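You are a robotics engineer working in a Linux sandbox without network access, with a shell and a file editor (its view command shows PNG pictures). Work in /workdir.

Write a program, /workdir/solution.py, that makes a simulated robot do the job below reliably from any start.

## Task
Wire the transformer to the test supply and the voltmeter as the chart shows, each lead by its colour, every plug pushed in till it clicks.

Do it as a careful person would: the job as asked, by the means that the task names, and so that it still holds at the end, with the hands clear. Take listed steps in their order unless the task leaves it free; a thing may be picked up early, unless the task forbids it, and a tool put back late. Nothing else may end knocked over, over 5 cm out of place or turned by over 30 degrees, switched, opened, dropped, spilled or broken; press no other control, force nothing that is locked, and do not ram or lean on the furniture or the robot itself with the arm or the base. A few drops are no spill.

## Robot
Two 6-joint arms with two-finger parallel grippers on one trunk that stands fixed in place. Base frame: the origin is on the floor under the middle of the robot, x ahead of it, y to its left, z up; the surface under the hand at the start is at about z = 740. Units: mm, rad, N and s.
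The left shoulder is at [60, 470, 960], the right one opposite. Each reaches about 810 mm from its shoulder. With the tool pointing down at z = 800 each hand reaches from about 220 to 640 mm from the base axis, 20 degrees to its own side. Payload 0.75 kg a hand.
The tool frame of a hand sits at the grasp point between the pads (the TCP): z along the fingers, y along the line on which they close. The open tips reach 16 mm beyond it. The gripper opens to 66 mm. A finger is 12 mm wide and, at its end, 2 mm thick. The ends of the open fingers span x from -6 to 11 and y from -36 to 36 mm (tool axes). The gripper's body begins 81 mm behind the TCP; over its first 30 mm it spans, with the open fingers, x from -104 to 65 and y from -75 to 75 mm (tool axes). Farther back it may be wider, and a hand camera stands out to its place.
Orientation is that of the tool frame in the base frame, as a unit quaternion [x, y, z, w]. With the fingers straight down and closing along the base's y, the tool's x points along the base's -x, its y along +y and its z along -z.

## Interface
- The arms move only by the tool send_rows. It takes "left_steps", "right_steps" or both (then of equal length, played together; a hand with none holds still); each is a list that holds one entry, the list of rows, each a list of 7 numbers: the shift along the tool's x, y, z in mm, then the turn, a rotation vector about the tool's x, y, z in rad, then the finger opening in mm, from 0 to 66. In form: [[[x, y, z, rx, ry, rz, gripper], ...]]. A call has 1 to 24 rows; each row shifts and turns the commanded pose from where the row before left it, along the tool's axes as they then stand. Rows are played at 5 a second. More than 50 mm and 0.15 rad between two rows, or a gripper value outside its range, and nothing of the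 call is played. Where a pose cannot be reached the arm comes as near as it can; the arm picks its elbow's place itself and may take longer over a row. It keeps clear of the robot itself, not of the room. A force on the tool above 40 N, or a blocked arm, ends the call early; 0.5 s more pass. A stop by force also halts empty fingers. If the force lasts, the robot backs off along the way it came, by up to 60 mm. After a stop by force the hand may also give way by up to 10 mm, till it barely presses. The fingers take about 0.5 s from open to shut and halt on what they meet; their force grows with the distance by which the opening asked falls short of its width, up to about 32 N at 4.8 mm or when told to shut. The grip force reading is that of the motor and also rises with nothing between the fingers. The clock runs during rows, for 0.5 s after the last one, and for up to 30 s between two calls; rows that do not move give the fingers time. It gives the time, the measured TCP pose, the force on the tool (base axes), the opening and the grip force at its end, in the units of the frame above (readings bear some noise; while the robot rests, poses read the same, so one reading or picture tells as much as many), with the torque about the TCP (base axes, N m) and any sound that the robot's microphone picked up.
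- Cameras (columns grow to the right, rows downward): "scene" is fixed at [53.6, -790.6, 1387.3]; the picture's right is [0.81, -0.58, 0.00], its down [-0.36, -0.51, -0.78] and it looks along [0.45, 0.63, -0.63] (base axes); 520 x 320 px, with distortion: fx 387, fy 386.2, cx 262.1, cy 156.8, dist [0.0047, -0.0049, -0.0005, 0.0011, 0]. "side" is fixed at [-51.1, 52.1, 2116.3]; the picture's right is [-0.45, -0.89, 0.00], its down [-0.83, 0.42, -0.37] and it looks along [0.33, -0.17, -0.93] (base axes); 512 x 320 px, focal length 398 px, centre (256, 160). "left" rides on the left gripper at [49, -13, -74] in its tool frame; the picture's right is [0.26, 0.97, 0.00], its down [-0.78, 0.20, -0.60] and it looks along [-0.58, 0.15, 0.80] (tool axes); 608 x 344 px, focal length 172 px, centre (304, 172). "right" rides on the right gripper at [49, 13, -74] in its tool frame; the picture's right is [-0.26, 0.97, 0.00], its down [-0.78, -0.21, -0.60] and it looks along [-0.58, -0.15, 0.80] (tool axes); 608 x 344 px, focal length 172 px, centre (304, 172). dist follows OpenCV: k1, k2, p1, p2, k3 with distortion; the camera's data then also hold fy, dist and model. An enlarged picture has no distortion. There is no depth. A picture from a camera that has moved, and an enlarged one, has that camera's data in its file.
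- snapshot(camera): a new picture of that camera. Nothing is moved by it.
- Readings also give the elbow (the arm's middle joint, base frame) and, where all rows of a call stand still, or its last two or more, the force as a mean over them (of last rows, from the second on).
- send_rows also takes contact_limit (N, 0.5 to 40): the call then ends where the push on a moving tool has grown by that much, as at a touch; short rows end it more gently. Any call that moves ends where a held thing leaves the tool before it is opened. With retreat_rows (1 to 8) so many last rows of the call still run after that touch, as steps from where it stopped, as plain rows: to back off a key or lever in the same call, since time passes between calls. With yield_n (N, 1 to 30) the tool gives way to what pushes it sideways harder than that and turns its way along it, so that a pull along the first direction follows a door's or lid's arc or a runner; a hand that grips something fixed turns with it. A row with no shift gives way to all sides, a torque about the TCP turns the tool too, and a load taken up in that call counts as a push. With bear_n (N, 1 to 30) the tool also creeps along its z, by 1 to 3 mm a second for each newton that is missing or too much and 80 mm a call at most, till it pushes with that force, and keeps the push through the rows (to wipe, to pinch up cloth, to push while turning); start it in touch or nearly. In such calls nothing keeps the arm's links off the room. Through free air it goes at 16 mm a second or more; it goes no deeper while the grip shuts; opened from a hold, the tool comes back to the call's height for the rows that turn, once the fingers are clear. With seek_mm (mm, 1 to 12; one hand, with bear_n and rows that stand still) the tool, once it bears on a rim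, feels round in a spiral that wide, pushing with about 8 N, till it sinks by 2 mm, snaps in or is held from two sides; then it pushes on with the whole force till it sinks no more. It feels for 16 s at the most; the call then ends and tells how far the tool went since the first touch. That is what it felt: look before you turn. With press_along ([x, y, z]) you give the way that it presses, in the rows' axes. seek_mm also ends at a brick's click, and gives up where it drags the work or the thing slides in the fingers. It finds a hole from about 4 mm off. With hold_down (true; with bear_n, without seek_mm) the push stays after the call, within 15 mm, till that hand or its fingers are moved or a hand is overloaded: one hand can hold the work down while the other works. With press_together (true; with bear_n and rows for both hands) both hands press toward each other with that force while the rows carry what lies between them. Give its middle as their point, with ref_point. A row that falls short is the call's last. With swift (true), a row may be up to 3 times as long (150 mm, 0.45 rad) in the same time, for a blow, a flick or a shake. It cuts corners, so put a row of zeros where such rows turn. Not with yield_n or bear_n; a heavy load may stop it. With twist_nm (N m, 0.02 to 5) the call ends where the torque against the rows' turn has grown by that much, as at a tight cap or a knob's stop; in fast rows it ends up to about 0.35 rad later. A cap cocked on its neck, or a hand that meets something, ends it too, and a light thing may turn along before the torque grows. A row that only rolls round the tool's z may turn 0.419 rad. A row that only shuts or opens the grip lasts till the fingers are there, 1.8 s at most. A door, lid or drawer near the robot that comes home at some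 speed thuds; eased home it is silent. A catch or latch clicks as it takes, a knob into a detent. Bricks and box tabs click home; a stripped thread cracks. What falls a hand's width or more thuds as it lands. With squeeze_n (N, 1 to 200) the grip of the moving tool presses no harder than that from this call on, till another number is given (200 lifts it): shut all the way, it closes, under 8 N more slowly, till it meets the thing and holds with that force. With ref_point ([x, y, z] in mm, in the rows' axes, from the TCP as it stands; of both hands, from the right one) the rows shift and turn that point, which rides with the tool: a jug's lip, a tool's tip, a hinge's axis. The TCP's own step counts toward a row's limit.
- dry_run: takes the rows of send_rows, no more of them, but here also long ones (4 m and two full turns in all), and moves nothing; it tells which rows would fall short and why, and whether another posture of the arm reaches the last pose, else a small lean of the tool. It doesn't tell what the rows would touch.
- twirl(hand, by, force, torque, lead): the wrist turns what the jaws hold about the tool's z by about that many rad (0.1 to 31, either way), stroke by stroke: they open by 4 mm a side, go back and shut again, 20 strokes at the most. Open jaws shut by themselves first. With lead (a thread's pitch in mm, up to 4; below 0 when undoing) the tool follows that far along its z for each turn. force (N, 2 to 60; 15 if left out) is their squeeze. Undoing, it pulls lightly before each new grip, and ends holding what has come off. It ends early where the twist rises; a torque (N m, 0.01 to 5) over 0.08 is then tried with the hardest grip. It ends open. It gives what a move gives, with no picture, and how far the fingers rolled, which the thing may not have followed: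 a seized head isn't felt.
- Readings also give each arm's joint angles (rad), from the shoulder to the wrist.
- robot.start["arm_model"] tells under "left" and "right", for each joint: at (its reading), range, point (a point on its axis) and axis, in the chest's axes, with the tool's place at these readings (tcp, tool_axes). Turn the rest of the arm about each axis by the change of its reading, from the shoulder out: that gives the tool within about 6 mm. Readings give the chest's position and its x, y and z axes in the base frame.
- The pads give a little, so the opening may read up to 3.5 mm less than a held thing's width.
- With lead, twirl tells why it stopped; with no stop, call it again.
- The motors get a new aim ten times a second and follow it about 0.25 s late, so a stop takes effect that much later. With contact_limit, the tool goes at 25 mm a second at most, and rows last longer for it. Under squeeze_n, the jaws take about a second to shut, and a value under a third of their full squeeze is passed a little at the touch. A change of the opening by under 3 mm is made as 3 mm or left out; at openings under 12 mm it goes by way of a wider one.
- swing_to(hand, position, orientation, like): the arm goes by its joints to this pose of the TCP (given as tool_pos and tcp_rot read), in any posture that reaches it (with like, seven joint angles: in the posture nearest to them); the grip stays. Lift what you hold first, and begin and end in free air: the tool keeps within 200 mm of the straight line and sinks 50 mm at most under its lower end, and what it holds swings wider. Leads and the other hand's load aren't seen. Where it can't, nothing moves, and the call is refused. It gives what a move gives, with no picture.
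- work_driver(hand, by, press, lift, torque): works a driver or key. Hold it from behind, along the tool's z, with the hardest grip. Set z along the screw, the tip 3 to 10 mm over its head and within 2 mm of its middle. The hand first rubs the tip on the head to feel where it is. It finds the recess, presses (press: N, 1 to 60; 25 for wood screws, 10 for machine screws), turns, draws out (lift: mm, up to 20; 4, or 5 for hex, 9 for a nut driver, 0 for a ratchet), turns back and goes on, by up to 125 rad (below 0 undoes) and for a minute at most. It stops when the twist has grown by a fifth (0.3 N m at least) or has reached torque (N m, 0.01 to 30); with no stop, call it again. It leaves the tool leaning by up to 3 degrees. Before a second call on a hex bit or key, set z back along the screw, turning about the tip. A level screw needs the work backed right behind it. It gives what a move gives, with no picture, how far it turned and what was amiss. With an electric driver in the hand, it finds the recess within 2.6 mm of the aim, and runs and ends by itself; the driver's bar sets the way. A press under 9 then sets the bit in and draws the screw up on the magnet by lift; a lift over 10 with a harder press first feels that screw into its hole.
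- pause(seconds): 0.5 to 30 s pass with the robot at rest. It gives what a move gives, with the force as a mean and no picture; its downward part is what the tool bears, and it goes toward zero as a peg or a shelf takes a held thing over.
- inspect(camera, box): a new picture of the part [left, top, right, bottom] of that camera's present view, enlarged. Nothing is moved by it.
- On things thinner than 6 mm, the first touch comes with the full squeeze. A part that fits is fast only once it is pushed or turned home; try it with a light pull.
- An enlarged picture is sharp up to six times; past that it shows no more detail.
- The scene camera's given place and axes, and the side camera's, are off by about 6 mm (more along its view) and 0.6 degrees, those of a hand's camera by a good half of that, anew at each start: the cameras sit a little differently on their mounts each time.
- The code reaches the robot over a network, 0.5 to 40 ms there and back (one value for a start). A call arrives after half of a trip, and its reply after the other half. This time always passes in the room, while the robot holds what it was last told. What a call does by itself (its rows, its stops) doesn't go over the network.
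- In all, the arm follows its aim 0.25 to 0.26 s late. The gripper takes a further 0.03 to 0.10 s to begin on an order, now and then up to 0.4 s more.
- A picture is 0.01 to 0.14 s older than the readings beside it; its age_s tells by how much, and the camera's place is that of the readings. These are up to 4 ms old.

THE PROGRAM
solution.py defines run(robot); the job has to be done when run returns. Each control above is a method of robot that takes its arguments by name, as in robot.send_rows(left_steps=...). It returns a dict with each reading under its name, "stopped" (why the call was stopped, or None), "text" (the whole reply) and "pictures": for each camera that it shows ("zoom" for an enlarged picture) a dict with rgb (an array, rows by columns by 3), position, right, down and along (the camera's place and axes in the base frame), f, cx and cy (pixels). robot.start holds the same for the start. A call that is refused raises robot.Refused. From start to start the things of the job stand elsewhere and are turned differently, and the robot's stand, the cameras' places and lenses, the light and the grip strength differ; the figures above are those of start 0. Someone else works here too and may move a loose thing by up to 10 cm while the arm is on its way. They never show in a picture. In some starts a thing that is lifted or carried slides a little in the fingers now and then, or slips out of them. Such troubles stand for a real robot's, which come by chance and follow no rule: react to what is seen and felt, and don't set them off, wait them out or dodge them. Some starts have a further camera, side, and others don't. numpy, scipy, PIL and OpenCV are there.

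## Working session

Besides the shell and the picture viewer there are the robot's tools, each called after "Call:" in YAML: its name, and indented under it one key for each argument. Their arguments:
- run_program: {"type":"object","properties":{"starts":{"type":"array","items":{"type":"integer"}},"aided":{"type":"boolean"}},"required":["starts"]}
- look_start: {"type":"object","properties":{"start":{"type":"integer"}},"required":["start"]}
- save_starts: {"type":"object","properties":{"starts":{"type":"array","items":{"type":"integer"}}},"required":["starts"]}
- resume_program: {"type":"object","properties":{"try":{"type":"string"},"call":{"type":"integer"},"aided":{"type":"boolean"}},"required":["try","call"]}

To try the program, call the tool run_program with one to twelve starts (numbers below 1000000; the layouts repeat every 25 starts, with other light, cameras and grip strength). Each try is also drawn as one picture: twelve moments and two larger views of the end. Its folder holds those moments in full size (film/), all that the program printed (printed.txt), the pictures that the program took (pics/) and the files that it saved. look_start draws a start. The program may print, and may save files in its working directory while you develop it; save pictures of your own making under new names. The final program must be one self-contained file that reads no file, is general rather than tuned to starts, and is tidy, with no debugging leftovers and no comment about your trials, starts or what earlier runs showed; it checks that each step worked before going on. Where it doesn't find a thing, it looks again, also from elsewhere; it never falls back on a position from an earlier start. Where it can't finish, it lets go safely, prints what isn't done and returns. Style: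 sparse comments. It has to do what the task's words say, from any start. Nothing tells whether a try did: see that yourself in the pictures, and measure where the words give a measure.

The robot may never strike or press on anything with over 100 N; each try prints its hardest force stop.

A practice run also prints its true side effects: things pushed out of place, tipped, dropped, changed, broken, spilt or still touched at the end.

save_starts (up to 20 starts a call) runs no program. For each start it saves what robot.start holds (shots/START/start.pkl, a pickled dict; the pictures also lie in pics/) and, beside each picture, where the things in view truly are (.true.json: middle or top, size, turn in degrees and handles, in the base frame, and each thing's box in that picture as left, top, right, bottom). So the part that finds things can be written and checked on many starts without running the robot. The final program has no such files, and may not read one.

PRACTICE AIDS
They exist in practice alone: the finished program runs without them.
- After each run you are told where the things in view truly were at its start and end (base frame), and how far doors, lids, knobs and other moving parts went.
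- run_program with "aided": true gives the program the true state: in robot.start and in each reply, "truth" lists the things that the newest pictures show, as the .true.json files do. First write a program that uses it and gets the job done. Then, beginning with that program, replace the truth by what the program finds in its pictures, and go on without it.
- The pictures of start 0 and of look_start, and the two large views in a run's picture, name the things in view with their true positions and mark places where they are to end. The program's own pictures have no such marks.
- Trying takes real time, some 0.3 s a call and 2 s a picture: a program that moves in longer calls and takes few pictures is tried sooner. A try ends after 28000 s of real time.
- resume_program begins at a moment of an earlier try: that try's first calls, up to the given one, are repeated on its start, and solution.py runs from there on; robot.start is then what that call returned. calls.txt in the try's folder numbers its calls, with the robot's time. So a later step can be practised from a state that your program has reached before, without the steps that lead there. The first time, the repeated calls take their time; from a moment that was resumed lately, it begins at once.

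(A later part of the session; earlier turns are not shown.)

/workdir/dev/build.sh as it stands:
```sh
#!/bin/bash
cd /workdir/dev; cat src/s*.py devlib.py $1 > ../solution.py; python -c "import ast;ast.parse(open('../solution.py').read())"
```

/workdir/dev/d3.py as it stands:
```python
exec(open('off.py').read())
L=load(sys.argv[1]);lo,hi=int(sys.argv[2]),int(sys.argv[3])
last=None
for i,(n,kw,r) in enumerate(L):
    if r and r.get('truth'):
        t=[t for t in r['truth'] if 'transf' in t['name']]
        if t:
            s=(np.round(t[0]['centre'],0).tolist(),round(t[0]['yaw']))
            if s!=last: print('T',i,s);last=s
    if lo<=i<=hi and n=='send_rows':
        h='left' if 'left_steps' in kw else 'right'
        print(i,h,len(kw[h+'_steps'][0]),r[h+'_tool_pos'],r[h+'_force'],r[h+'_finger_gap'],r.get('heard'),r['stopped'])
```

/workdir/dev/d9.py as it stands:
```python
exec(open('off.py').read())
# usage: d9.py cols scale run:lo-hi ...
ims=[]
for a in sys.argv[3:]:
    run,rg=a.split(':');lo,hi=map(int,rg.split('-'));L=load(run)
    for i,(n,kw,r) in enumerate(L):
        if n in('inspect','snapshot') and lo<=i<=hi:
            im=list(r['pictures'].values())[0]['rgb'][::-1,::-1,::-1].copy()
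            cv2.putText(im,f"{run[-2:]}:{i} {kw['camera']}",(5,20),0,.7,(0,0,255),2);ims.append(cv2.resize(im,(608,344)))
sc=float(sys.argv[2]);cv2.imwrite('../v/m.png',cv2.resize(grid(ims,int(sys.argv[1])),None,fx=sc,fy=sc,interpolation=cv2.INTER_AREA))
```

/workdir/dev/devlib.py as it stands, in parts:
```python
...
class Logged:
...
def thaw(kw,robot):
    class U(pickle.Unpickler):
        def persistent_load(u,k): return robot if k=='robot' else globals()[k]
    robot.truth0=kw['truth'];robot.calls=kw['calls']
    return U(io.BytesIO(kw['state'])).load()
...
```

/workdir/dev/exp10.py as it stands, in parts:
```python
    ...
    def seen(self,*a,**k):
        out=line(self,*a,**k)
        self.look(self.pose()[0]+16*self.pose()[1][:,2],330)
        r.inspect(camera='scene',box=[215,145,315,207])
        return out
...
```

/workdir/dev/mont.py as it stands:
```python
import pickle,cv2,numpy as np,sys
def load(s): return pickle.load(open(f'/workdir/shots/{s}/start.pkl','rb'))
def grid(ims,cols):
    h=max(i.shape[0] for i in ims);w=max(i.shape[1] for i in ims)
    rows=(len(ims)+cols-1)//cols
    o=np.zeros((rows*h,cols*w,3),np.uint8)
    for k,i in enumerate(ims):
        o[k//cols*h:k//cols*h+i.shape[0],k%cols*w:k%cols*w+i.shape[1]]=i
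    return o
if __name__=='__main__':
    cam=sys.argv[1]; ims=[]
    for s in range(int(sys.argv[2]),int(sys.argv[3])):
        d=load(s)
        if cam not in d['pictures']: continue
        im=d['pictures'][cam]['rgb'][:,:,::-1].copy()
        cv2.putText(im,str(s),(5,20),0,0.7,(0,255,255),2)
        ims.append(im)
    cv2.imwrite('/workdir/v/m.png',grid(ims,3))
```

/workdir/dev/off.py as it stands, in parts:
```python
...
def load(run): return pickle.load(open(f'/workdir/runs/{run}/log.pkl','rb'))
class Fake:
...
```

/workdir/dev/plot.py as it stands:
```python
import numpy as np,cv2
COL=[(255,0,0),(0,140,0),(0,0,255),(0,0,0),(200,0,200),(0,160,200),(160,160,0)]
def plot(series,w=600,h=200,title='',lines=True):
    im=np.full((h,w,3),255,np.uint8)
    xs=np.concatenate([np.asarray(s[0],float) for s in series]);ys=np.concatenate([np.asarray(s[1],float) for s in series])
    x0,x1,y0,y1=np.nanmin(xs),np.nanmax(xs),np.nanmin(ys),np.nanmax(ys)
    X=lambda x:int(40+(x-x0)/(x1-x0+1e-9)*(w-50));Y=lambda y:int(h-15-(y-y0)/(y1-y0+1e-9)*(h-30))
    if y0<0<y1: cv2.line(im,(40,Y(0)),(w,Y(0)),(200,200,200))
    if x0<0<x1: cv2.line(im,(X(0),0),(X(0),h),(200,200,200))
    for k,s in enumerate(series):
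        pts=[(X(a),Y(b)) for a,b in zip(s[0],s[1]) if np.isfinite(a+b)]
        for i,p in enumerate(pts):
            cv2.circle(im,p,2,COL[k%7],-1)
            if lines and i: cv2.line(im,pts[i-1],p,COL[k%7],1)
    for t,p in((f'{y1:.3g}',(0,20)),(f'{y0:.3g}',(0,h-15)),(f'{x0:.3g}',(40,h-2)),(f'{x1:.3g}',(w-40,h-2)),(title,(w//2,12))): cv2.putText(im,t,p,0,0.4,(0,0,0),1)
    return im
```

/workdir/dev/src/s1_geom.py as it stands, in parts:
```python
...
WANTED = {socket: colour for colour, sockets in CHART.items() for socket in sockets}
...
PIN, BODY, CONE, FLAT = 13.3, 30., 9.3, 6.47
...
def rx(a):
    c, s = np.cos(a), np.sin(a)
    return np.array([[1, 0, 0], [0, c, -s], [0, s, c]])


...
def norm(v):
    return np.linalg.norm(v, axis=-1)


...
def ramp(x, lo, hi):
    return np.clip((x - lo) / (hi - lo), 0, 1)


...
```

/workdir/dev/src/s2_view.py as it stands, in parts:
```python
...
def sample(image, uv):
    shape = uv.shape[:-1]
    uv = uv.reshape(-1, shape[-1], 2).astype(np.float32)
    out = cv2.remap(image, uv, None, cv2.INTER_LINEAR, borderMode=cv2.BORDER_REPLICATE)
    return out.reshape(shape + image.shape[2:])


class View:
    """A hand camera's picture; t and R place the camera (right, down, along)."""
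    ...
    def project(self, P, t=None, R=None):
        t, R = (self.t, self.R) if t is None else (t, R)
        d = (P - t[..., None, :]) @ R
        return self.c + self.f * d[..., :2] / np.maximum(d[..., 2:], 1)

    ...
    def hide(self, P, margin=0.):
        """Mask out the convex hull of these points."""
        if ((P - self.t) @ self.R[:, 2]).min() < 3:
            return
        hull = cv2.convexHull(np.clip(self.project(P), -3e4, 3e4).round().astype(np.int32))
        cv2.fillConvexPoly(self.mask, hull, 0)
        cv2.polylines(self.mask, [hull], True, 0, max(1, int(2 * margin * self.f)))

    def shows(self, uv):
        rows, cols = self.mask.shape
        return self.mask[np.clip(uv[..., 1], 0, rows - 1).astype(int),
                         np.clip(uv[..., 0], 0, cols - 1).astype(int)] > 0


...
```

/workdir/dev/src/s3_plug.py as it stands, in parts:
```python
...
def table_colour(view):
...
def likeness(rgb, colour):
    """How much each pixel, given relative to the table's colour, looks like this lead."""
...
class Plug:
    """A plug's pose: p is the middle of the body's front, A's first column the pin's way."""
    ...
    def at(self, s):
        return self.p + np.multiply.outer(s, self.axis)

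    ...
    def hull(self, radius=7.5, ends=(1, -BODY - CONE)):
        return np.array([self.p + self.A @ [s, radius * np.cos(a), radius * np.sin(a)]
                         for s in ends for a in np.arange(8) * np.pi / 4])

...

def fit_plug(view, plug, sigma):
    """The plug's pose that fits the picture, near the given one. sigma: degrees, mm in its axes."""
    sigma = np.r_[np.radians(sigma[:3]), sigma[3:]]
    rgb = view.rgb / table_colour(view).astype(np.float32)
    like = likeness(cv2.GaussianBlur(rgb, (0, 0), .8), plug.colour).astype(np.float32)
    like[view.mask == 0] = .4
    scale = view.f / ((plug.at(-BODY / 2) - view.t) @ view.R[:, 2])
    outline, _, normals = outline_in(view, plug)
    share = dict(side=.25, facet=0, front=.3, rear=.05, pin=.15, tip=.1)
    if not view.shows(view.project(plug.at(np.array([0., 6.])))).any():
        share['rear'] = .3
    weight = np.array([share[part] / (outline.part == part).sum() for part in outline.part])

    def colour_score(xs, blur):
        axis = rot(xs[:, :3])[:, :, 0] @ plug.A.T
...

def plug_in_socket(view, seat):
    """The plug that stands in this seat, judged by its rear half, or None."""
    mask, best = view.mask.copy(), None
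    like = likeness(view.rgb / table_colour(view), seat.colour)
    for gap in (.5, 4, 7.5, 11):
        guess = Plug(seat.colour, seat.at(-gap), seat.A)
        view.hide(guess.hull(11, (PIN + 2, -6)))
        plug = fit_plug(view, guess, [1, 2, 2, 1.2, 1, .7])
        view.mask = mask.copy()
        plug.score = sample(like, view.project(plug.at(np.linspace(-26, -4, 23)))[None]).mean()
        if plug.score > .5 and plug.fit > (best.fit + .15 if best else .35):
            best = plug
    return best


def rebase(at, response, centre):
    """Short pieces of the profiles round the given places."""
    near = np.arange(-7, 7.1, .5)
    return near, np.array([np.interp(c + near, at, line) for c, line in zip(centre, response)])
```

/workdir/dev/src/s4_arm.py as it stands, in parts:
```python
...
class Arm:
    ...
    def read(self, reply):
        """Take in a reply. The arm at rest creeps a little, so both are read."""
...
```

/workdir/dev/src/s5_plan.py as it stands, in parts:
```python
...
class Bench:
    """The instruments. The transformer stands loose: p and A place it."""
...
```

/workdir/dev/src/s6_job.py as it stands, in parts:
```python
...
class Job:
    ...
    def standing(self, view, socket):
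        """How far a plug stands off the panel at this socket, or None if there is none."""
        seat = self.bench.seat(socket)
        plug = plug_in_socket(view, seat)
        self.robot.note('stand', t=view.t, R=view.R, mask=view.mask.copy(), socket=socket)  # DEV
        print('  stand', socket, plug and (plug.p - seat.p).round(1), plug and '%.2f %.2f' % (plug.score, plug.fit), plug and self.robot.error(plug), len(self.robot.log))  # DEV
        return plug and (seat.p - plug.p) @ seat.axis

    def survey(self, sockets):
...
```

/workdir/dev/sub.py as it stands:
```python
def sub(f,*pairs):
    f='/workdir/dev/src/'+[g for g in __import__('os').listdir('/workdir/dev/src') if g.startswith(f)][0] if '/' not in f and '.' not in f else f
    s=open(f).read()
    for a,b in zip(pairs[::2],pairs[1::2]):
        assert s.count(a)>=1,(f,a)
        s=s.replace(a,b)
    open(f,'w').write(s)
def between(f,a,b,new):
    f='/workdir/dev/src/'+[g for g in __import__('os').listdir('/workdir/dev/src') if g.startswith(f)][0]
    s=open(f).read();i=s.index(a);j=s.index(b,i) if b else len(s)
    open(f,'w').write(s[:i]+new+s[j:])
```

```bash
cd /workdir/dev; python d9.py 3 0.8 029_start50:1008-1030 029_start50:1448-1457 029_start51:930-951; grep -n "stand" ../runs/029_start5[01]/printed.txt | cut -c20-130
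```

```text
/printed.txt:209:  stand voltmeter V [-1.2  0.6  0.1] 1.00 1.00 E[-1.4 -0.1  0.1] y1 p0/0 1009
/printed.txt:210:  stand voltmeter COM [-0.4 -0.3 -0. ] 0.70 0.80 E[-1.6 -0.6 -0.1] y-1 p0/0 1010
/printed.txt:212:  stand secondary 24 V [-0.6 -0.2 -0. ] 1.00 0.75 E[-1.8 -0.6 -0. ] y-0 p0/-1 1013
/printed.txt:213:  stand secondary 0 None None None 1014
/printed.txt:216:  stand primary 230 V [-1.2  1.1 -0. ] 1.00 0.39 E[-2.4  0.7 -0.1] y1 p0/0 1017
/printed.txt:217:  stand primary 0 [-1.1  0.7  0.1] 1.00 0.63 E[-1.3  0.2  0.1] y1 p0/0 1018
/printed.txt:218:  stand transformer earth [-0.7  0.2 -0.2] 0.68 0.70 E[-1.9 -0.2 -0.1] y-0 p-0/-1 1019
/printed.txt:220:  stand supply earth None None None 1023
/printed.txt:221:  stand supply N [-0.1  0.   0.3] 0.91 1.00 E[-1.3 -0.7  0.4] y-1 p-0/-1 1024
/printed.txt:222:  stand supply L [-0.2  0.1 -0. ] 1.00 0.94 E[-1.4 -0.6 -0.1] y-0 p0/0 1025
/printed.txt:225:  stand supply earth None None None 1029
/printed.txt:253:  stand secondary 0 None None None 1120
/printed.txt:324:  stand voltmeter V [-1.2  0.5  0.2] 1.00 0.94 E[-1.4 -0.1  0.2] y0 p0/0 1439
/printed.txt:325:  stand voltmeter COM [-0.3  0.   0. ] 0.91 0.70 E[-1.5 -0.4 -0. ] y-0 p0/0 1440
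/printed.txt:327:  stand secondary 24 V [-0.9  0.   0.3] 0.91 1.00 E[-2.1 -0.7  0.4] y1 p-0/-1 1443
/printed.txt:329:  stand primary 230 V [-1.3  1.  -0. ] 1.00 0.43 E[-2.5  0.6 -0.1] y1 p0/0 1446
/printed.txt:330:  stand primary 0 [-1.1  0.6  0.1] 1.00 0.62 E[-1.3  0.2  0. ] y1 p0/0 1447
/printed.txt:331:  stand transformer earth [-0.7  0.2 -0.2] 0.54 0.70 E[-1.9 -0.2 -0.1] y-0 p-0/-1 1448
/printed.txt:333:  stand supply N [0.2 0.1 0.1] 0.90 0.78 E[-1.  -0.7  0.1] y-0 p0/-1 1452
/printed.txt:334:  stand supply L None None None 1453
/printed.txt:337:  stand supply L None None None 1457
/printed.txt:172:  stand voltmeter V [-0.9 -0.2  0. ] 1.00 0.94 E[-2.1 -0.6  0.1] y-0 p-0/0 930
/printed.txt:173:  stand voltmeter COM [-0.3  0.2 -0. ] 0.70 0.98 E[-1.5 -0.2 -0. ] y1 p-0/0 931
/printed.txt:175:  stand secondary 24 V [-0.9  0.   0.1] 1.00 0.92 E[-2.1 -0.3  1.1] y-1 p0/-1 934
/printed.txt:176:  stand secondary 0 None None None 935
/printed.txt:179:  stand primary 230 V [-0.9  0.2  0.1] 1.00 0.58 E[-2.1 -0.2 -0. ] y0 p0/-1 938
/printed.txt:180:  stand primary 0 [-0.2  1.1  0.2] 1.00 0.60 E[-1.4  0.2  0.2] y3 p-0/0 939
/printed.txt:181:  stand transformer earth [-0.6 -0.   0.3] 1.00 1.00 E[-1.8 -0.4  0.2] y1 p0/-1 940
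/printed.txt:183:  stand supply earth [-0.8 -0.2 -0.2] 0.99 0.95 E[-1.  -0.8 -0.2] y0 p0/0 944
/printed.txt:184:  stand supply N [-1.2  0.   0.3] 0.99 1.00 E[-1.4 -0.7  0.3] y-1 p-0/0 945
/printed.txt:185:  stand supply L [-1.   0.  -0.2] 1.00 0.89 E[-1.1 -0.8 -0.3] y-0 p1/-1 946
/printed.txt:187:  stand secondary 0 None None None 951
/printed.txt:217:  stand voltmeter V [-0.8  0.   0.1] 1.00 0.94 E[-2.  -0.4  0.1] y-0 p-0/0 1125
/printed.txt:218:  stand voltmeter COM [-0.1  0.2 -0. ] 0.81 0.84 E[-1.3 -0.2  0. ] y0 p-0/0 1126
/printed.txt:220:  stand secondary 24 V [-1.   0.1  0.3] 1.00 1.00 E[-2.2 -0.5  1.3] y0 p-0/-1 1129
/printed.txt:222:  stand primary 230 V [-0.9  0.2  0.1] 1.00 0.58 E[-2.1 -0.1 -0. ] y0 p0/-1 1132
/printed.txt:223:  stand primary 0 [-0.2  1.1  0.2] 1.00 0.59 E[-1.4  0.2  0.2] y3 p-0/0 1133
/printed.txt:224:  stand transformer earth [-0.6 -0.1  0.3] 1.00 1.00 E[-1.8 -0.4  0.3] y0 p-0/-1 1134
/printed.txt:226:  stand supply earth [-0.8 -0.2 -0.2] 1.00 0.97 E[-1.  -0.8 -0.2] y-0 p-0/0 1138
/printed.txt:227:  stand supply N [-1.2 -0.   0.2] 0.98 0.98 E[-1.4 -0.8  0.3] y-1 p-0/0 1139
/printed.txt:228:  stand supply L [-0.9 -0.  -0.2] 1.00 0.78 E[-1.1 -0.9 -0.3] y-0 p0/-1 1140
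```

View /workdir/v/m.png

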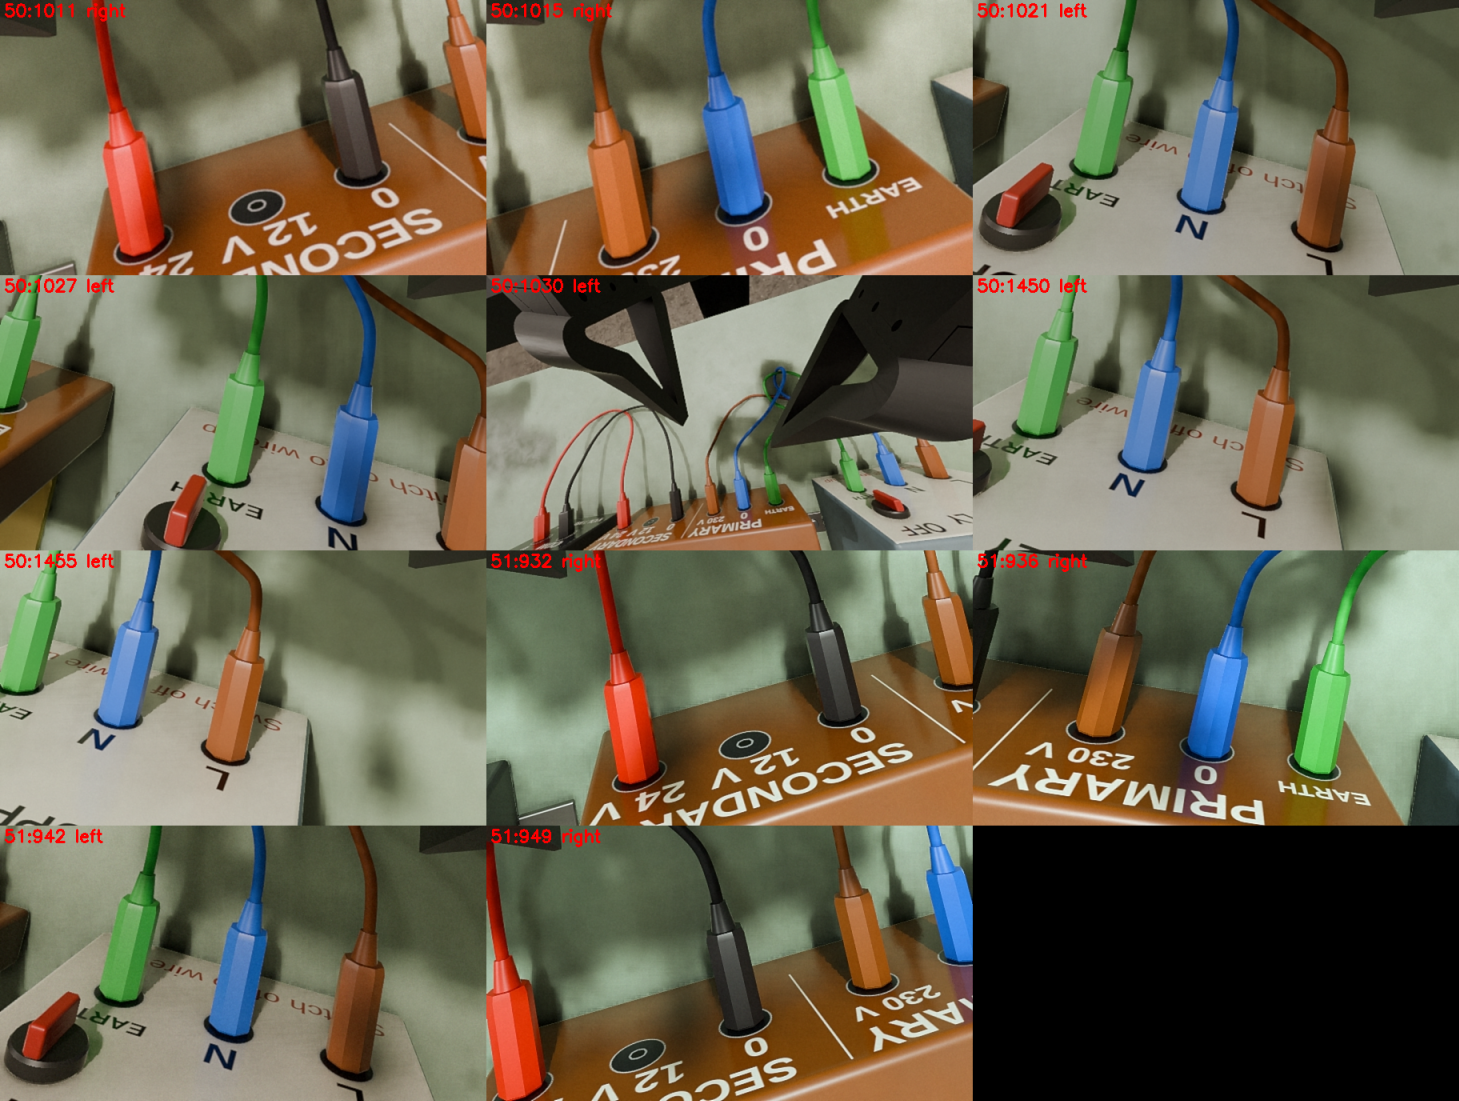

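```bash
cd /workdir/dev; cat > g6.py <<'E'
exec(open('off.py').read())
B=Bench(np.zeros(3),np.eye(3))
def cases(run):
    L=load(run);pic=None
    for i,(n,kw,r) in enumerate(L):
        if n in('inspect','snapshot'): pic=list(r['pictures'].values())[0]
        if n=='stand':
            v=View(pic,kw['t'],kw['R']);v.mask=kw['mask'].copy();yield i,kw['socket'],v
if __name__=='__main__':
  for run in sys.argv[1:]:
    for i,s,v in cases(run):
        seat=B.seat(s);tc=table_colour(v);rgb=v.rgb/tc
        P=np.array([seat.at(a)+w*Y for a in np.linspace(-26,-6,11) for w in(-3,0,3)])
        px=sample(rgb.astype(np.float32),v.project(P)[None])[0];m=np.median(px,0)
        top=m.max();a,b=(m[0]-m[1])/(top+.1),(m[2]-m[1])/(top+.1)
        lk=likeness(px,seat.colour).mean()
        if lk<.75: print(run[-2:],i,s,seat.colour,tc.round(),m,'ab %.2f %.2f hue %.0f chroma %.2f like %.2f'%(a,b,np.degrees(np.arctan2(b,a)),np.hypot(a,b),lk))
E
python g6.py $(cd ../runs; ls -d 02[789]_*)
```

```text
44 1025 voltmeter COM black [ 99. 102.  72.] [0.66 0.58 0.69] ab 0.11 0.14 hue 52 chroma 0.18 like 0.59
44 1029 secondary 0 black [108. 109.  78.] [0.55 0.48 0.59] ab 0.11 0.16 hue 56 chroma 0.20 like 0.62
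44 1045 voltmeter COM black [107. 110.  78.] [0.58 0.5  0.59] ab 0.12 0.13 hue 48 chroma 0.17 like 0.70
50 1009 voltmeter COM black [127. 128.  99.] [0.59 0.53 0.61] ab 0.09 0.12 hue 53 chroma 0.14 like 0.65
50 1013 secondary 0 black [118. 117.  89.] [0.7  0.61 0.74] ab 0.11 0.15 hue 55 chroma 0.18 like 0.57
50 1022 supply earth green [109. 116.  85.] [1.01 1.45 1.19] ab -0.28 -0.17 hue -149 chroma 0.33 like 0.65
50 1028 supply earth green [106. 112.  81.] [1.06 1.53 1.26] ab -0.29 -0.17 hue -150 chroma 0.34 like 0.71
50 1119 secondary 0 black [110. 108.  80.] [0.79 0.7  0.86] ab 0.09 0.16 hue 60 chroma 0.19 like 0.29
50 1452 supply L brown [110. 116.  85.] [1.54 0.91 0.78] ab 0.39 -0.08 hue -11 chroma 0.39 like 0.37
50 1456 supply L brown [129. 136. 100.] [1.44 0.84 0.7 ] ab 0.39 -0.09 hue -13 chroma 0.40 like 0.51
51 930 voltmeter COM black [102. 120.  94.] [0.65 0.55 0.63] ab 0.14 0.12 hue 40 chroma 0.18 like 0.69
51 934 secondary 0 black [100. 115.  88.] [0.66 0.57 0.71] ab 0.11 0.17 hue 57 chroma 0.20 like 0.52
51 950 secondary 0 black [86. 99. 74.] [0.73 0.62 0.77] ab 0.12 0.17 hue 55 chroma 0.21 like 0.42
```

```bash
cd /workdir/dev; cat > g7.py <<'E'
exec(open('g6.py').read().split("if __name__")[0])
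def ring_contrast(view, seat):
    circle = np.array([rx(a) @ Y for a in np.arange(16) * np.pi / 8])
    shifts = np.array(list(itertools.product([-.4], *2 * [np.arange(-1.5, 1.6, .25)])))[:, None]
    hole, ring, face = (sample(view.gray, view.project(seat.p + (shifts + r * circle) @ seat.A.T)) + 5 for r in (1, 2.54, 4.2))
    return np.median(ring / np.maximum(hole, face), 1).max()
pos=[];neg=[];neg2=[]
WANTED['secondary 12 V']='red'
import os
for run in sorted(os.listdir('../runs')):
    if run<'024': continue
    for i,s,v in cases(run):
        pos.append((round(float(ring_contrast(v,B.seat(s))),2),run,i,s))
        if s=='secondary 24 V': neg.append(ring_contrast(v,B.seat('secondary 12 V')))
    L=load(run);pic=None;sock=None;k=0
    for i,(n,kw,r) in enumerate(L):
        if n in('inspect','snapshot'): pic=list(r['pictures'].values())[0]
        if n=='check' and kw['name']=='insert':
            sock=thaw(kw,Logged(Fake(L)) if 0 else type('R',(),{})())[1][0];k=0
        if n=='plug' and sock:
            k+=1
            if k==2:
                v=View(pic,kw['t'],kw['R']);uv=v.project(B.seat(sock).p[None])
                if v.shows(uv+[[0,-15]])[0]: neg2.append((round(float(ring_contrast(v,B.seat(sock))),2),run[-2:],i,sock))
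                sock=None
print(len(pos),sorted(pos)[-8:]);print(np.sort(neg).round(2));print(len(neg2),sorted(neg2)[:15],np.median([n[0] for n in neg2]))
E
python g7.py
```

```text
Traceback (most recent call last):
  File "/workdir/dev/g7.py", line 19, in <module>
    sock=thaw(kw,Logged(Fake(L)) if 0 else type('R',(),{})())[1][0];k=0
         ^^^^
NameError: name 'thaw' is not defined
```

```bash
cd /workdir/dev; sed -i "1a exec(open('devlib.py').read())" g7.py; python g7.py
```

```text
244 [(1.02, '029_start45', 1120, 'voltmeter COM'), (1.02, '029_start45', 1124, 'secondary 0'), (1.02, '029_start50', 1009, 'voltmeter COM'), (1.02, '029_start50', 1119, 'secondary 0'), (1.03, '028_start27', 990, 'primary 0'), (1.03, '029_start51', 938, 'primary 0'), (1.04, '028_start47', 933, 'transformer earth'), (1.04, '029_start51', 1132, 'primary 0')]
[0.97 1.   2.77 3.31 3.31 3.32 3.36 3.38 3.43 3.53 3.54 3.54 3.7  3.85 3.9  3.91 4.08 4.23 4.28 4.33 4.71 4.73 4.76 4.81]
146 [(1.93, '32', 974, 'secondary 0'), (2.37, '45', 690, 'supply L'), (2.83, '50', 183, 'primary 230 V'), (2.89, '50', 278, 'transformer earth'), (2.9, '25', 426, 'primary 230 V'), (2.96, '32', 389, 'primary 230 V'), (2.97, '32', 105, 'transformer earth'), (2.99, '45', 209, 'primary 0'), (3.04, '32', 560, 'primary 0'), (3.05, '25', 152, 'transformer earth'), (3.11, '50', 556, 'primary 0'), (3.17, '66', 570, 'primary 0'), (3.19, '35', 719, 'voltmeter V'), (3.27, '24', 196, 'primary 230 V'), (3.27, '36', 421, 'transformer earth')] 3.9450000000000003
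```

```bash
cd /workdir/dev; cat > g3.py <<'E'
from sub import *
between('s3','def plug_in_socket','def rebase','''def socket_empty(view, seat):
    """Whether the bright ring round the socket's hole is to be seen."""
    circle = np.array([rx(a) @ Y for a in np.arange(16) * np.pi / 8])
    shifts = np.array(list(itertools.product([-.4], *2 * [np.arange(-1.5, 1.6, .25)])))[:, None]
    hole, ring, face = (sample(view.gray, view.project(seat.p + (shifts + radius * circle) @ seat.A.T)) + 5
                        for radius in (1, 2.54, 4.2))
    return np.median(ring / np.maximum(hole, face), 1).max() > 1.4


def plug_in_socket(view, seat):
    """The plug that stands in this seat, judged by its rear half, or None."""
    mask, best = view.mask.copy(), None
    rgb = cv2.GaussianBlur(view.rgb / table_colour(view), (0, 0), .8)
    tint = (rgb[..., ::2] - rgb[..., 1:2]) / (rgb.max(-1, keepdims=True) + .1)
    like = likeness(rgb, seat.colour)
    body = view.project(seat.at(np.linspace(-27, -12, 9))[:, None] + np.outer((-3, 0, 3), Y))
    if sample(like, body).mean() < .1:
        return None
    like = np.maximum(like, ramp(norm(tint - np.median(sample(tint, body), (0, 1))), .1, .05))
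    for gap in (.5, 4, 7.5, 11):
        guess = Plug(seat.colour, seat.at(-gap), seat.A)
        view.hide(guess.hull(11, (PIN + 2, -6)))
        plug = fit_plug(view, guess, [1, 2, 2, 1.2, 1, .7], like)
        view.mask = mask.copy()
        plug.score = sample(like, view.project(plug.at(np.linspace(-26, -4, 23)))[None]).mean()
        if plug.score > .5 and plug.fit > (best.fit + .15 if best else .35):
            best = plug
    return best


''')
sub('s3','def fit_plug(view, plug, sigma):','def fit_plug(view, plug, sigma, like=None):',
"""    like = likeness(cv2.GaussianBlur(rgb, (0, 0), .8), plug.colour).astype(np.float32)
    like[view.mask == 0] = .4
""","""    if like is None:
        like = likeness(cv2.GaussianBlur(rgb, (0, 0), .8), plug.colour)
    like = np.where(view.mask, like, .4).astype(np.float32)
""")
E
python g3.py; cat > g8.py <<'E'
exec(open('g6.py').read().split("if __name__")[0])
import os
from multiprocessing import Pool
def f(run):
    out=[]
    for i,s,v in cases(run):
        seat=B.seat(s);p=plug_in_socket(v,seat)
        out.append((run[-2:],i,s,socket_empty(v,seat),p and round((seat.p-p.p)[0],1),p and round(float(p.score),2),p and round(p.fit,2)))
    return out
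cv2.setNumThreads(1)
with Pool(4) as P: R=sum(P.map(f,[r for r in sorted(os.listdir('../runs')) if r>'024']),[])
print(len(R))
for r in R:
    if r[4] is None or abs(r[4])>1.9 or r[6]<.5 or r[3]: print(*r)
E
time python g8.py; nproc
```

```text
244
36 1286 primary 230 V False 2.2 1.0 0.87
36 1287 transformer earth False 2.2 1.0 0.77
45 465 supply earth False 2.4 1.0 0.82
45 468 supply earth False 2.3 1.0 0.82
50 1016 primary 230 V False 1.2 1.0 0.43
50 1445 primary 230 V False 4.4 1.0 0.39
2
real	1m19.491s
user	2m20.880s
sys	0m4.716s
```

```bash
cd /workdir/dev; cat > g3.py <<'E'
from sub import *
sub('s6',"""        return plug and (seat.p - plug.p) @ seat.axis
""","""        if not plug or plug.fit < .55:
            if socket_empty(view, seat):
                return None
            if socket in self.clicked:
                return 0.
        return plug and (seat.p - plug.p) @ seat.axis
""")
E
python g3.py; cat > g8.py <<'E'
exec(open('g6.py').read().split("if __name__")[0])
import os
from multiprocessing import Pool
def f(run):
    out=[]
    for i,s,v in cases(run):
      if s=='secondary 24 V':
       for c in('brown','black'):
        WANTED['secondary 12 V']=c
        seat=B.seat('secondary 12 V');p=plug_in_socket(v,seat)
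        out.append((run[-2:],i,c,socket_empty(v,seat),p and round((seat.p-p.p)[0],1),p and round(float(p.score),2),p and round(p.fit,2)))
    return out
cv2.setNumThreads(1)
with Pool(2) as P: R=sum(P.map(f,[r for r in sorted(os.listdir('../runs')) if r>'024']),[])
print(len(R))
for r in R:
    if r[4] is not None or not r[3]: print(*r)
E
python g8.py; python d3.py 029_start61 338 348;  python d9.py 3 0.8 029_start61:325-360
```

```text
48
32 1039 brown False None None None
32 1039 black False None None None
36 1282 brown False None None None
36 1282 black False None None None
T 0 ([587.0, -100.0, 792.0], -90)
338 left 1 [373.8, 54.0, 768.8] [6.8, -16.2, -6.2] 26.0 None None
339 left 1 [376.1, 56.1, 760.9] [0.3, -3.0, 4.8] 26.0 None None
340 left 1 [380.3, 56.2, 753.2] [-8.2, 15.3, 5.6] 26.0 None None
341 left 1 [382.4, 56.7, 753.4] [-8.7, 15.6, 5.7] 26.0 None None
342 left 3 [383.4, 56.8, 753.4] [-8.0, 13.0, 4.1] 11.8 None None
345 left 6 [355.1, 38.9, 807.9] [0.7, 0.6, -8.8] 11.8 None None
346 left 15 [373.5, 57.8, 869.7] [-4.5, 11.8, -1.4] 11.8 None stopped in row 7 (left hand): the force on the tool passed its limit at 40 N (the readings are from after the stop); the commanded pose is now the measured one
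347 left 5 [375.5, 50.9, 818.3] [-4.4, 9.0, 2.3] 11.8 None None
348 left 6 [373.6, 55.8, 773.1] [0.7, -3.0, 4.9] 11.8 None None
```

View /workdir/v/m.png

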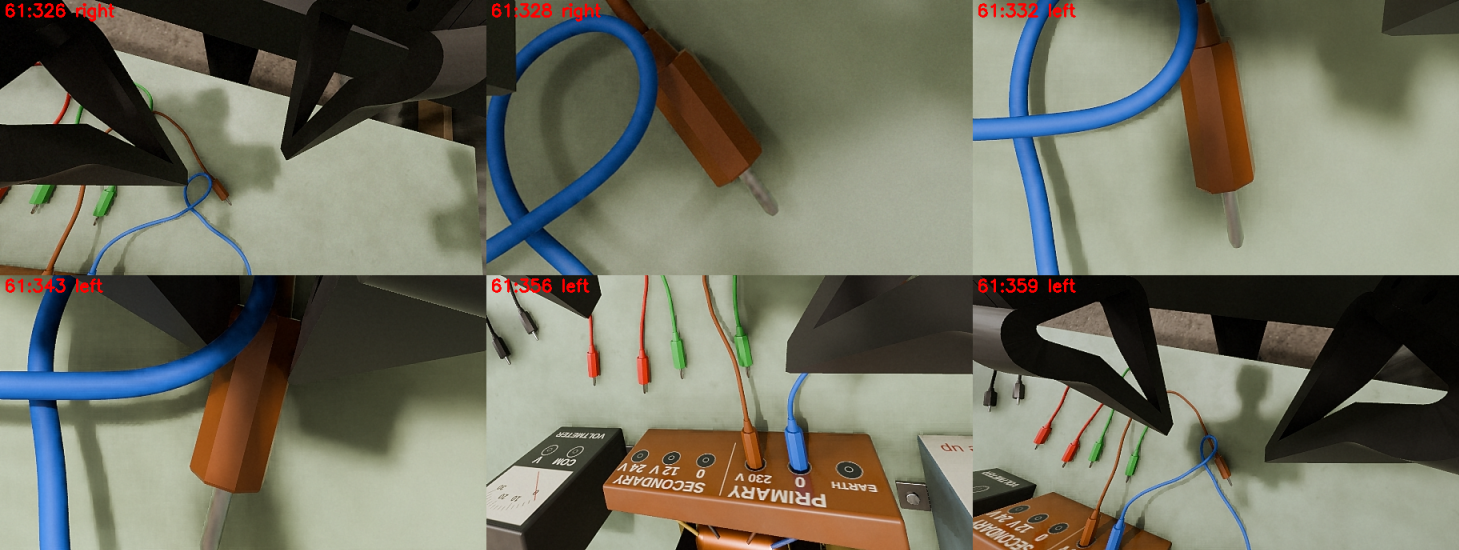

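```bash
cd /workdir/dev; ./build.sh
```

```text
(no output)
```

Call:
run_program:
  starts: [53,30,34,37,42,48]

```text
start 53: the program ran to its end; ended at 635 s after 637 calls; force stops 0; side effects: none; picture: runs/030_start53/film.png
truly, at the start (base frame, mm): brown lead middle [275.0, 200.0, 743.0]; brown plug middle [382.0, 232.0, 746.0], turned -92.0 degrees; brown plug middle [380.0, 160.0, 746.0], turned -92.0 degrees; blue lead middle [285.0, 336.0, 743.0]; blue plug middle [397.0, 344.0, 746.0], turned -105.0 degrees; blue plug middle [379.0, 274.0, 746.0], turned -105.0 degrees; green lead middle [332.0, 55.0, 743.0]; green plug middle [443.0, 72.0, 746.0], turned -100.0 degrees; green plug middle [431.0, 2.0, 746.0], turned -100.0 degrees; black lead middle [362.0, -200.0, 743.0]; black plug middle [472.0, -178.0, 746.0], turned -97.0 degrees; black plug middle [462.0, -249.0, 746.0], turned -97.0 degrees; red lead middle [315.0, -75.0, 743.0]; red plug middle [423.0, -48.0, 746.0], turned -95.0 degrees; red plug middle [418.0, -120.0, 746.0], turned -95.0 degrees; rewound transformer middle [587.0, 50.0, 792.0], turned -90.0 degrees
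truly, at the end (base frame, mm): brown lead middle [421.0, 188.0, 763.0]; brown plug middle [506.0, 303.0, 788.0], turned -89.0 degrees; brown plug middle [507.0, 70.0, 788.0], turned -91.0 degrees; blue lead middle [419.0, 186.0, 780.0]; blue plug middle [507.0, 106.0, 788.0], turned -91.0 degrees; blue plug middle [507.0, 265.0, 788.0], turned -89.0 degrees; green lead middle [416.0, 190.0, 768.0]; green plug middle [506.0, 142.0, 788.0], turned -91.0 degrees; green plug middle [506.0, 227.0, 788.0], turned -89.0 degrees; black lead middle [449.0, -64.0, 772.0]; black plug middle [506.0, -135.0, 788.0], turned -90.0 degrees; black plug middle [506.0, 24.0, 788.0], turned -90.0 degrees; red lead middle [406.0, -111.0, 766.0]; red plug middle [507.0, -48.0, 788.0], turned -90.0 degrees; red plug middle [507.0, -175.0, 788.0], turned -91.0 degrees

start 30: the program ran to its end; ended at 632 s after 617 calls; force stops 0; side effects: none; picture: runs/030_start30/film.png
truly, at the start (base frame, mm): brown lead middle [363.0, 166.0, 743.0]; brown plug middle [472.0, 140.0, 746.0], turned -122.0 degrees; brown plug middle [434.0, 79.0, 746.0], turned -122.0 degrees; blue lead middle [406.0, 337.0, 743.0]; blue plug middle [518.0, 333.0, 746.0], turned -111.0 degrees; blue plug middle [492.0, 266.0, 746.0], turned -111.0 degrees; green lead middle [314.0, -4.0, 743.0]; green plug middle [426.0, -2.0, 746.0], turned -108.0 degrees; green plug middle [404.0, -70.0, 746.0], turned -108.0 degrees; black lead middle [337.0, -394.0, 743.0]; black plug middle [419.0, -317.0, 746.0], turned -66.0 degrees; black plug middle [448.0, -383.0, 746.0], turned -66.0 degrees; red lead middle [339.0, -192.0, 743.0]; red plug middle [433.0, -130.0, 746.0], turned -75.0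 degrees; red plug middle [451.0, -200.0, 746.0], turned -75.0 degrees; rewound transformer middle [587.0, -50.0, 792.0], turned -90.0 degrees
truly, at the end (base frame, mm): brown lead middle [422.0, 88.0, 763.0]; brown plug middle [507.0, 203.0, 788.0], turned -89.0 degrees; brown plug middle [507.0, -30.0, 788.0], turned -91.0 degrees; blue lead middle [422.0, 88.0, 778.0]; blue plug middle [506.0, 6.0, 788.0], turned -91.0 degrees; blue plug middle [507.0, 165.0, 788.0], turned -89.0 degrees; green lead middle [415.0, 89.0, 769.0]; green plug middle [506.0, 42.0, 788.0], turned -91.0 degrees; green plug middle [507.0, 127.0, 788.0], turned -89.0 degrees; black lead middle [419.0, -159.0, 782.0]; black plug middle [507.0, -235.0, 788.0], turned -91.0 degrees; black plug middle [507.0, -76.0, 788.0], turned -89.0 degrees; red lead middle [406.0, -210.0, 765.0]; red plug middle [506.0, -148.0, 788.0], turned -90.0 degrees; red plug middle [506.0, -275.0, 788.0], turned -90.0 degrees

start 34: the program ran to its end; ended at 700 s after 650 calls; force stops 0; side effects: none; picture: runs/030_start34/film.png
truly, at the start (base frame, mm): brown lead middle [336.0, 148.0, 744.0]; brown plug middle [446.0, 151.0, 747.0], turned -110.0 degrees; brown plug middle [428.0, 78.0, 746.0], turned -110.0 degrees; blue lead middle [360.0, 227.0, 744.0]; blue plug middle [435.0, 309.0, 746.0], turned -60.0 degrees; blue plug middle [471.0, 246.0, 746.0], turned -60.0 degrees; green lead middle [297.0, -37.0, 743.0]; green plug middle [409.0, -30.0, 746.0], turned -105.0 degrees; green plug middle [390.0, -100.0, 746.0], turned -105.0 degrees; black lead middle [377.0, -406.0, 743.0]; black plug middle [456.0, -326.0, 746.0], turned -64.0 degrees; black plug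 middle [488.0, -391.0, 746.0], turned -64.0 degrees; red lead middle [356.0, -163.0, 743.0]; red plug middle [459.0, -118.0, 746.0], turned -85.0 degrees; red plug middle [465.0, -190.0, 746.0], turned -85.0 degrees; rewound transformer middle [587.0, -50.0, 792.0], turned -90.0 degrees
truly, at the end (base frame, mm): brown lead middle [424.0, 77.0, 765.0]; brown plug middle [507.0, 202.0, 788.0], turned -89.0 degrees; brown plug middle [507.0, -30.0, 788.0], turned -90.0 degrees; blue lead middle [437.0, 88.0, 776.0]; blue plug middle [507.0, 165.0, 788.0], turned -90.0 degrees; blue plug middle [506.0, 6.0, 788.0], turned -91.0 degrees; green lead middle [419.0, 75.0, 765.0]; green plug middle [506.0, 42.0, 788.0], turned -91.0 degrees; green plug middle [507.0, 127.0, 788.0], turned -89.0 degrees; black lead middle [418.0, -158.0, 783.0]; black plug middle [506.0, -235.0, 788.0], turned -91.0 degrees; black plug middle [506.0, -76.0, 788.0], turned -90.0 degrees; red lead middle [406.0, -211.0, 764.0]; red plug middle [507.0, -148.0, 788.0], turned -90.0 degrees; red plug middle [507.0, -275.0, 788.0], turned -90.0 degrees

start 37: the program ran to its end; ended at 639 s after 646 calls; force stops 0; side effects: none; picture: runs/030_start37/film.png
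truly, at the start (base frame, mm): brown lead middle [322.0, 218.0, 743.0]; brown plug middle [430.0, 188.0, 746.0], turned -124.0 degrees; brown plug middle [389.0, 129.0, 746.0], turned -124.0 degrees; blue lead middle [325.0, 412.0, 743.0]; blue plug middle [437.0, 408.0, 746.0], turned -110.0 degrees; blue plug middle [412.0, 341.0, 746.0], turned -110.0 degrees; green lead middle [309.0, -13.0, 743.0]; green plug middle [390.0, 64.0, 746.0], turned -65.0 degrees; green plug middle [420.0, -1.0, 746.0], turned -65.0 degrees; black lead middle [336.0, -225.0, 743.0]; black plug middle [446.0, -249.0, 746.0], turned -121.0 degrees; black plug middle [409.0, -310.0, 746.0], turned -121.0 degrees; red lead middle [355.0, -108.0, 743.0]; red plug middle [449.0, -48.0, 746.0], turned -76.0 degrees; red plug middle [467.0, -117.0, 746.0], turned -76.0 degrees; rewound transformer middle [587.0, 50.0, 792.0], turned -90.0 degrees
truly, at the end (base frame, mm): brown lead middle [422.0, 186.0, 764.0]; brown plug middle [507.0, 303.0, 788.0], turned -89.0 degrees; brown plug middle [507.0, 70.0, 788.0], turned -91.0 degrees; blue lead middle [428.0, 190.0, 770.0]; blue plug middle [507.0, 106.0, 788.0], turned -91.0 degrees; blue plug middle [507.0, 265.0, 788.0], turned -89.0 degrees; green lead middle [415.0, 187.0, 773.0]; green plug middle [507.0, 142.0, 788.0], turned -91.0 degrees; green plug middle [506.0, 227.0, 788.0], turned -91.0 degrees; black lead middle [421.0, -60.0, 781.0]; black plug middle [506.0, -135.0, 788.0], turned -91.0 degrees; black plug middle [507.0, 23.0, 788.0], turned -88.0 degrees; red lead middle [406.0, -109.0, 764.0]; red plug middle [507.0, -48.0, 788.0], turned -90.0 degrees; red plug middle [507.0, -175.0, 788.0], turned -90.0 degrees

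start 42: the program ran to its end; ended at 677 s after 668 calls; force stops 0; side effects: none; picture: runs/030_start42/film.png
truly, at the start (base frame, mm): brown lead middle [346.0, 212.0, 743.0]; brown plug middle [458.0, 225.0, 746.0], turned -102.0 degrees; brown plug middle [442.0, 154.0, 746.0], turned -102.0 degrees; blue lead middle [288.0, 305.0, 743.0]; blue plug middle [388.0, 356.0, 746.0], turned -82.0 degrees; blue plug middle [398.0, 285.0, 746.0], turned -82.0 degrees; green lead middle [319.0, 1.0, 743.0]; green plug middle [417.0, 56.0, 746.0], turned -79.0 degrees; green plug middle [430.0, -14.0, 746.0], turned -79.0 degrees; black lead middle [360.0, -306.0, 743.0]; black plug middle [459.0, -253.0, 746.0], turned -81.0 degrees; black plug middle [470.0, -325.0, 746.0], turned -81.0 degrees; red lead middle [339.0, -148.0, 743.0]; red plug middle [418.0, -68.0, 746.0], turned -63.0 degrees; red plug middle [450.0, -132.0, 746.0], turned -63.0 degrees; rewound transformer middle [587.0, 50.0, 792.0], turned -90.0 degrees
truly, at the end (base frame, mm): brown lead middle [421.0, 188.0, 765.0]; brown plug middle [507.0, 303.0, 788.0], turned -89.0 degrees; brown plug middle [507.0, 70.0, 788.0], turned -91.0 degrees; blue lead middle [426.0, 181.0, 773.0]; blue plug middle [506.0, 106.0, 788.0], turned -90.0 degrees; blue plug middle [507.0, 265.0, 788.0], turned -89.0 degrees; green lead middle [420.0, 210.0, 770.0]; green plug middle [507.0, 227.0, 788.0], turned -89.0 degrees; green plug middle [506.0, 142.0, 788.0], turned -90.0 degrees; black lead middle [423.0, -60.0, 780.0]; black plug middle [506.0, -135.0, 788.0], turned -91.0 degrees; black plug middle [507.0, 23.0, 788.0], turned -88.0 degrees; red lead middle [406.0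, -107.0, 765.0]; red plug middle [507.0, -48.0, 788.0], turned -90.0 degrees; red plug middle [506.0, -175.0, 788.0], turned -90.0 degrees

start 48: the program ran to its end; ended at 673 s after 658 calls; force stops 0; side effects: none; picture: runs/030_start48/film.png
truly, at the start (base frame, mm): brown lead middle [347.0, 71.0, 743.0]; brown plug middle [445.0, 125.0, 746.0], turned -80.0 degrees; brown plug middle [458.0, 54.0, 746.0], turned -80.0 degrees; blue lead middle [313.0, 176.0, 743.0]; blue plug middle [405.0, 240.0, 746.0], turned -74.0 degrees; blue plug middle [425.0, 170.0, 746.0], turned -74.0 degrees; green lead middle [316.0, -93.0, 743.0]; green plug middle [414.0, -39.0, 746.0], turned -80.0 degrees; green plug middle [427.0, -110.0, 746.0], turned -80.0 degrees; black lead middle [275.0, -373.0, 743.0]; black plug middle [366.0, -308.0, 746.0], turned -74.0 degrees; black plug middle [387.0, -377.0, 746.0], turned -74.0 degrees; red lead middle [323.0, -195.0, 743.0]; red plug middle [435.0, -182.0, 746.0], turned -102.0 degrees; red plug middle [420.0, -253.0, 746.0], turned -102.0 degrees; rewound transformer middle [587.0, -50.0, 792.0], turned -90.0 degrees
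truly, at the end (base frame, mm): brown lead middle [420.0, 87.0, 766.0]; brown plug middle [506.0, 203.0, 788.0], turned -89.0 degrees; brown plug middle [507.0, -30.0, 788.0], turned -91.0 degrees; blue lead middle [436.0, 79.0, 770.0]; blue plug middle [507.0, 6.0, 788.0], turned -90.0 degrees; blue plug middle [507.0, 165.0, 788.0], turned -90.0 degrees; green lead middle [417.0, 63.0, 779.0]; green plug middle [506.0, 42.0, 788.0], turned -91.0 degrees; green plug middle [507.0, 127.0, 788.0], turned -90.0 degrees; black lead middle [411.0, -168.0, 765.0]; black plug middle [507.0, -76.0, 788.0], turned -91.0 degrees; black plug middle [507.0, -235.0, 788.0], turned -90.0 degrees; red lead middle [409.0, -193.0, 764.0]; red plug middle [506.0, -148.0, 788.0], turned -90.0 degrees; red plug middle [507.0, -275.0, 788.0], turned -91.0 degrees
```

```bash
cd /workdir/dev; ./t.sh 030_start53 030_start30 030_start34 030_start37 030_start42 030_start48
```

```text
== 030_start53
red [ -93. -177. 7.] -24 c0.0 -> voltmeter V (right, 30, 0) t 564.1 911
done: all ten plugs clicked home
time 634.8 623.8
 n 19 25 20 30 27 17 25 20 24 17 F 23 33 23 32 30 22 29 32 29 20
== 030_start30
black [ -66. -318. 7.] -30 c0.0 -> secondary 0 (right, 30, 0) t 554.1 860
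done: all ten plugs clicked home
time 631.7 624.0
 n 19 18 18 14 19 24 22 25 24 23 F 23 25 34 23 23 33 22 27 23 29
== 030_start34
blue [-48. 285. 7.] 56 c0.0 -> primary 0 None t 357.2 548
 relocate 6.8 left 25 35 False -18 [-51.04 280.77 6.95] 56 -> [-100. 320. 6.47] 557
black [ -29. -325. 7.] -23 c0.0 -> secondary 0 (right, 30, 0) t 630.4 906
done: all ten plugs clicked home
time 699.8 692.1
 n 21 23 20 22 17 18 15 20 16 13 F 29 30 30 23 23 30 19 25 19 25
== 030_start37
black [-107. -349. 6.] -50 c0.0 -> secondary 0 (right, 30, 0) t 566.0 914
done: all ten plugs clicked home
time 639.1 628.4
 n 21 21 22 19 25 25 20 22 21 19 F 32 27 23 23 27 33 36 26 23 26
== 030_start42
green [-104. 10. 8.] 11 c0.0 -> transformer earth (left, 30, 0) t 277.7 448
setback: the plug, as it is held, cannot be brought to its socket
 at 473
black [ -52. -356. 6.] -36 c0.0 -> secondary 0 (right, 30, 0) t 601.4 922
done: all ten plugs clicked home
time 677.3 666.4
 n 21 17 22 22 16 17 15 21 19 21 F 25 25 32 29 26 19 23 30 26 31
== 030_start48
green [-91. -49. 7.] -37 c0.0 -> supply earth (left, 35, -8) t 345.2 533
 push True @645 n25 last 19:16.2,-0.1,0.2,20 maxF 24 
 transformer at [ 0.13 -0.64 0. ] -0.0
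black [ -62. -132. 6.] -2 c0.0 -> secondary 0 (right, 30, 0) t 599.5 913
done: all ten plugs clicked home
time 672.6 665.1
 n 21 24 20 16 18 25 17 22 18 22 F 24 31 25 22 31 24 24 24 19 29
```

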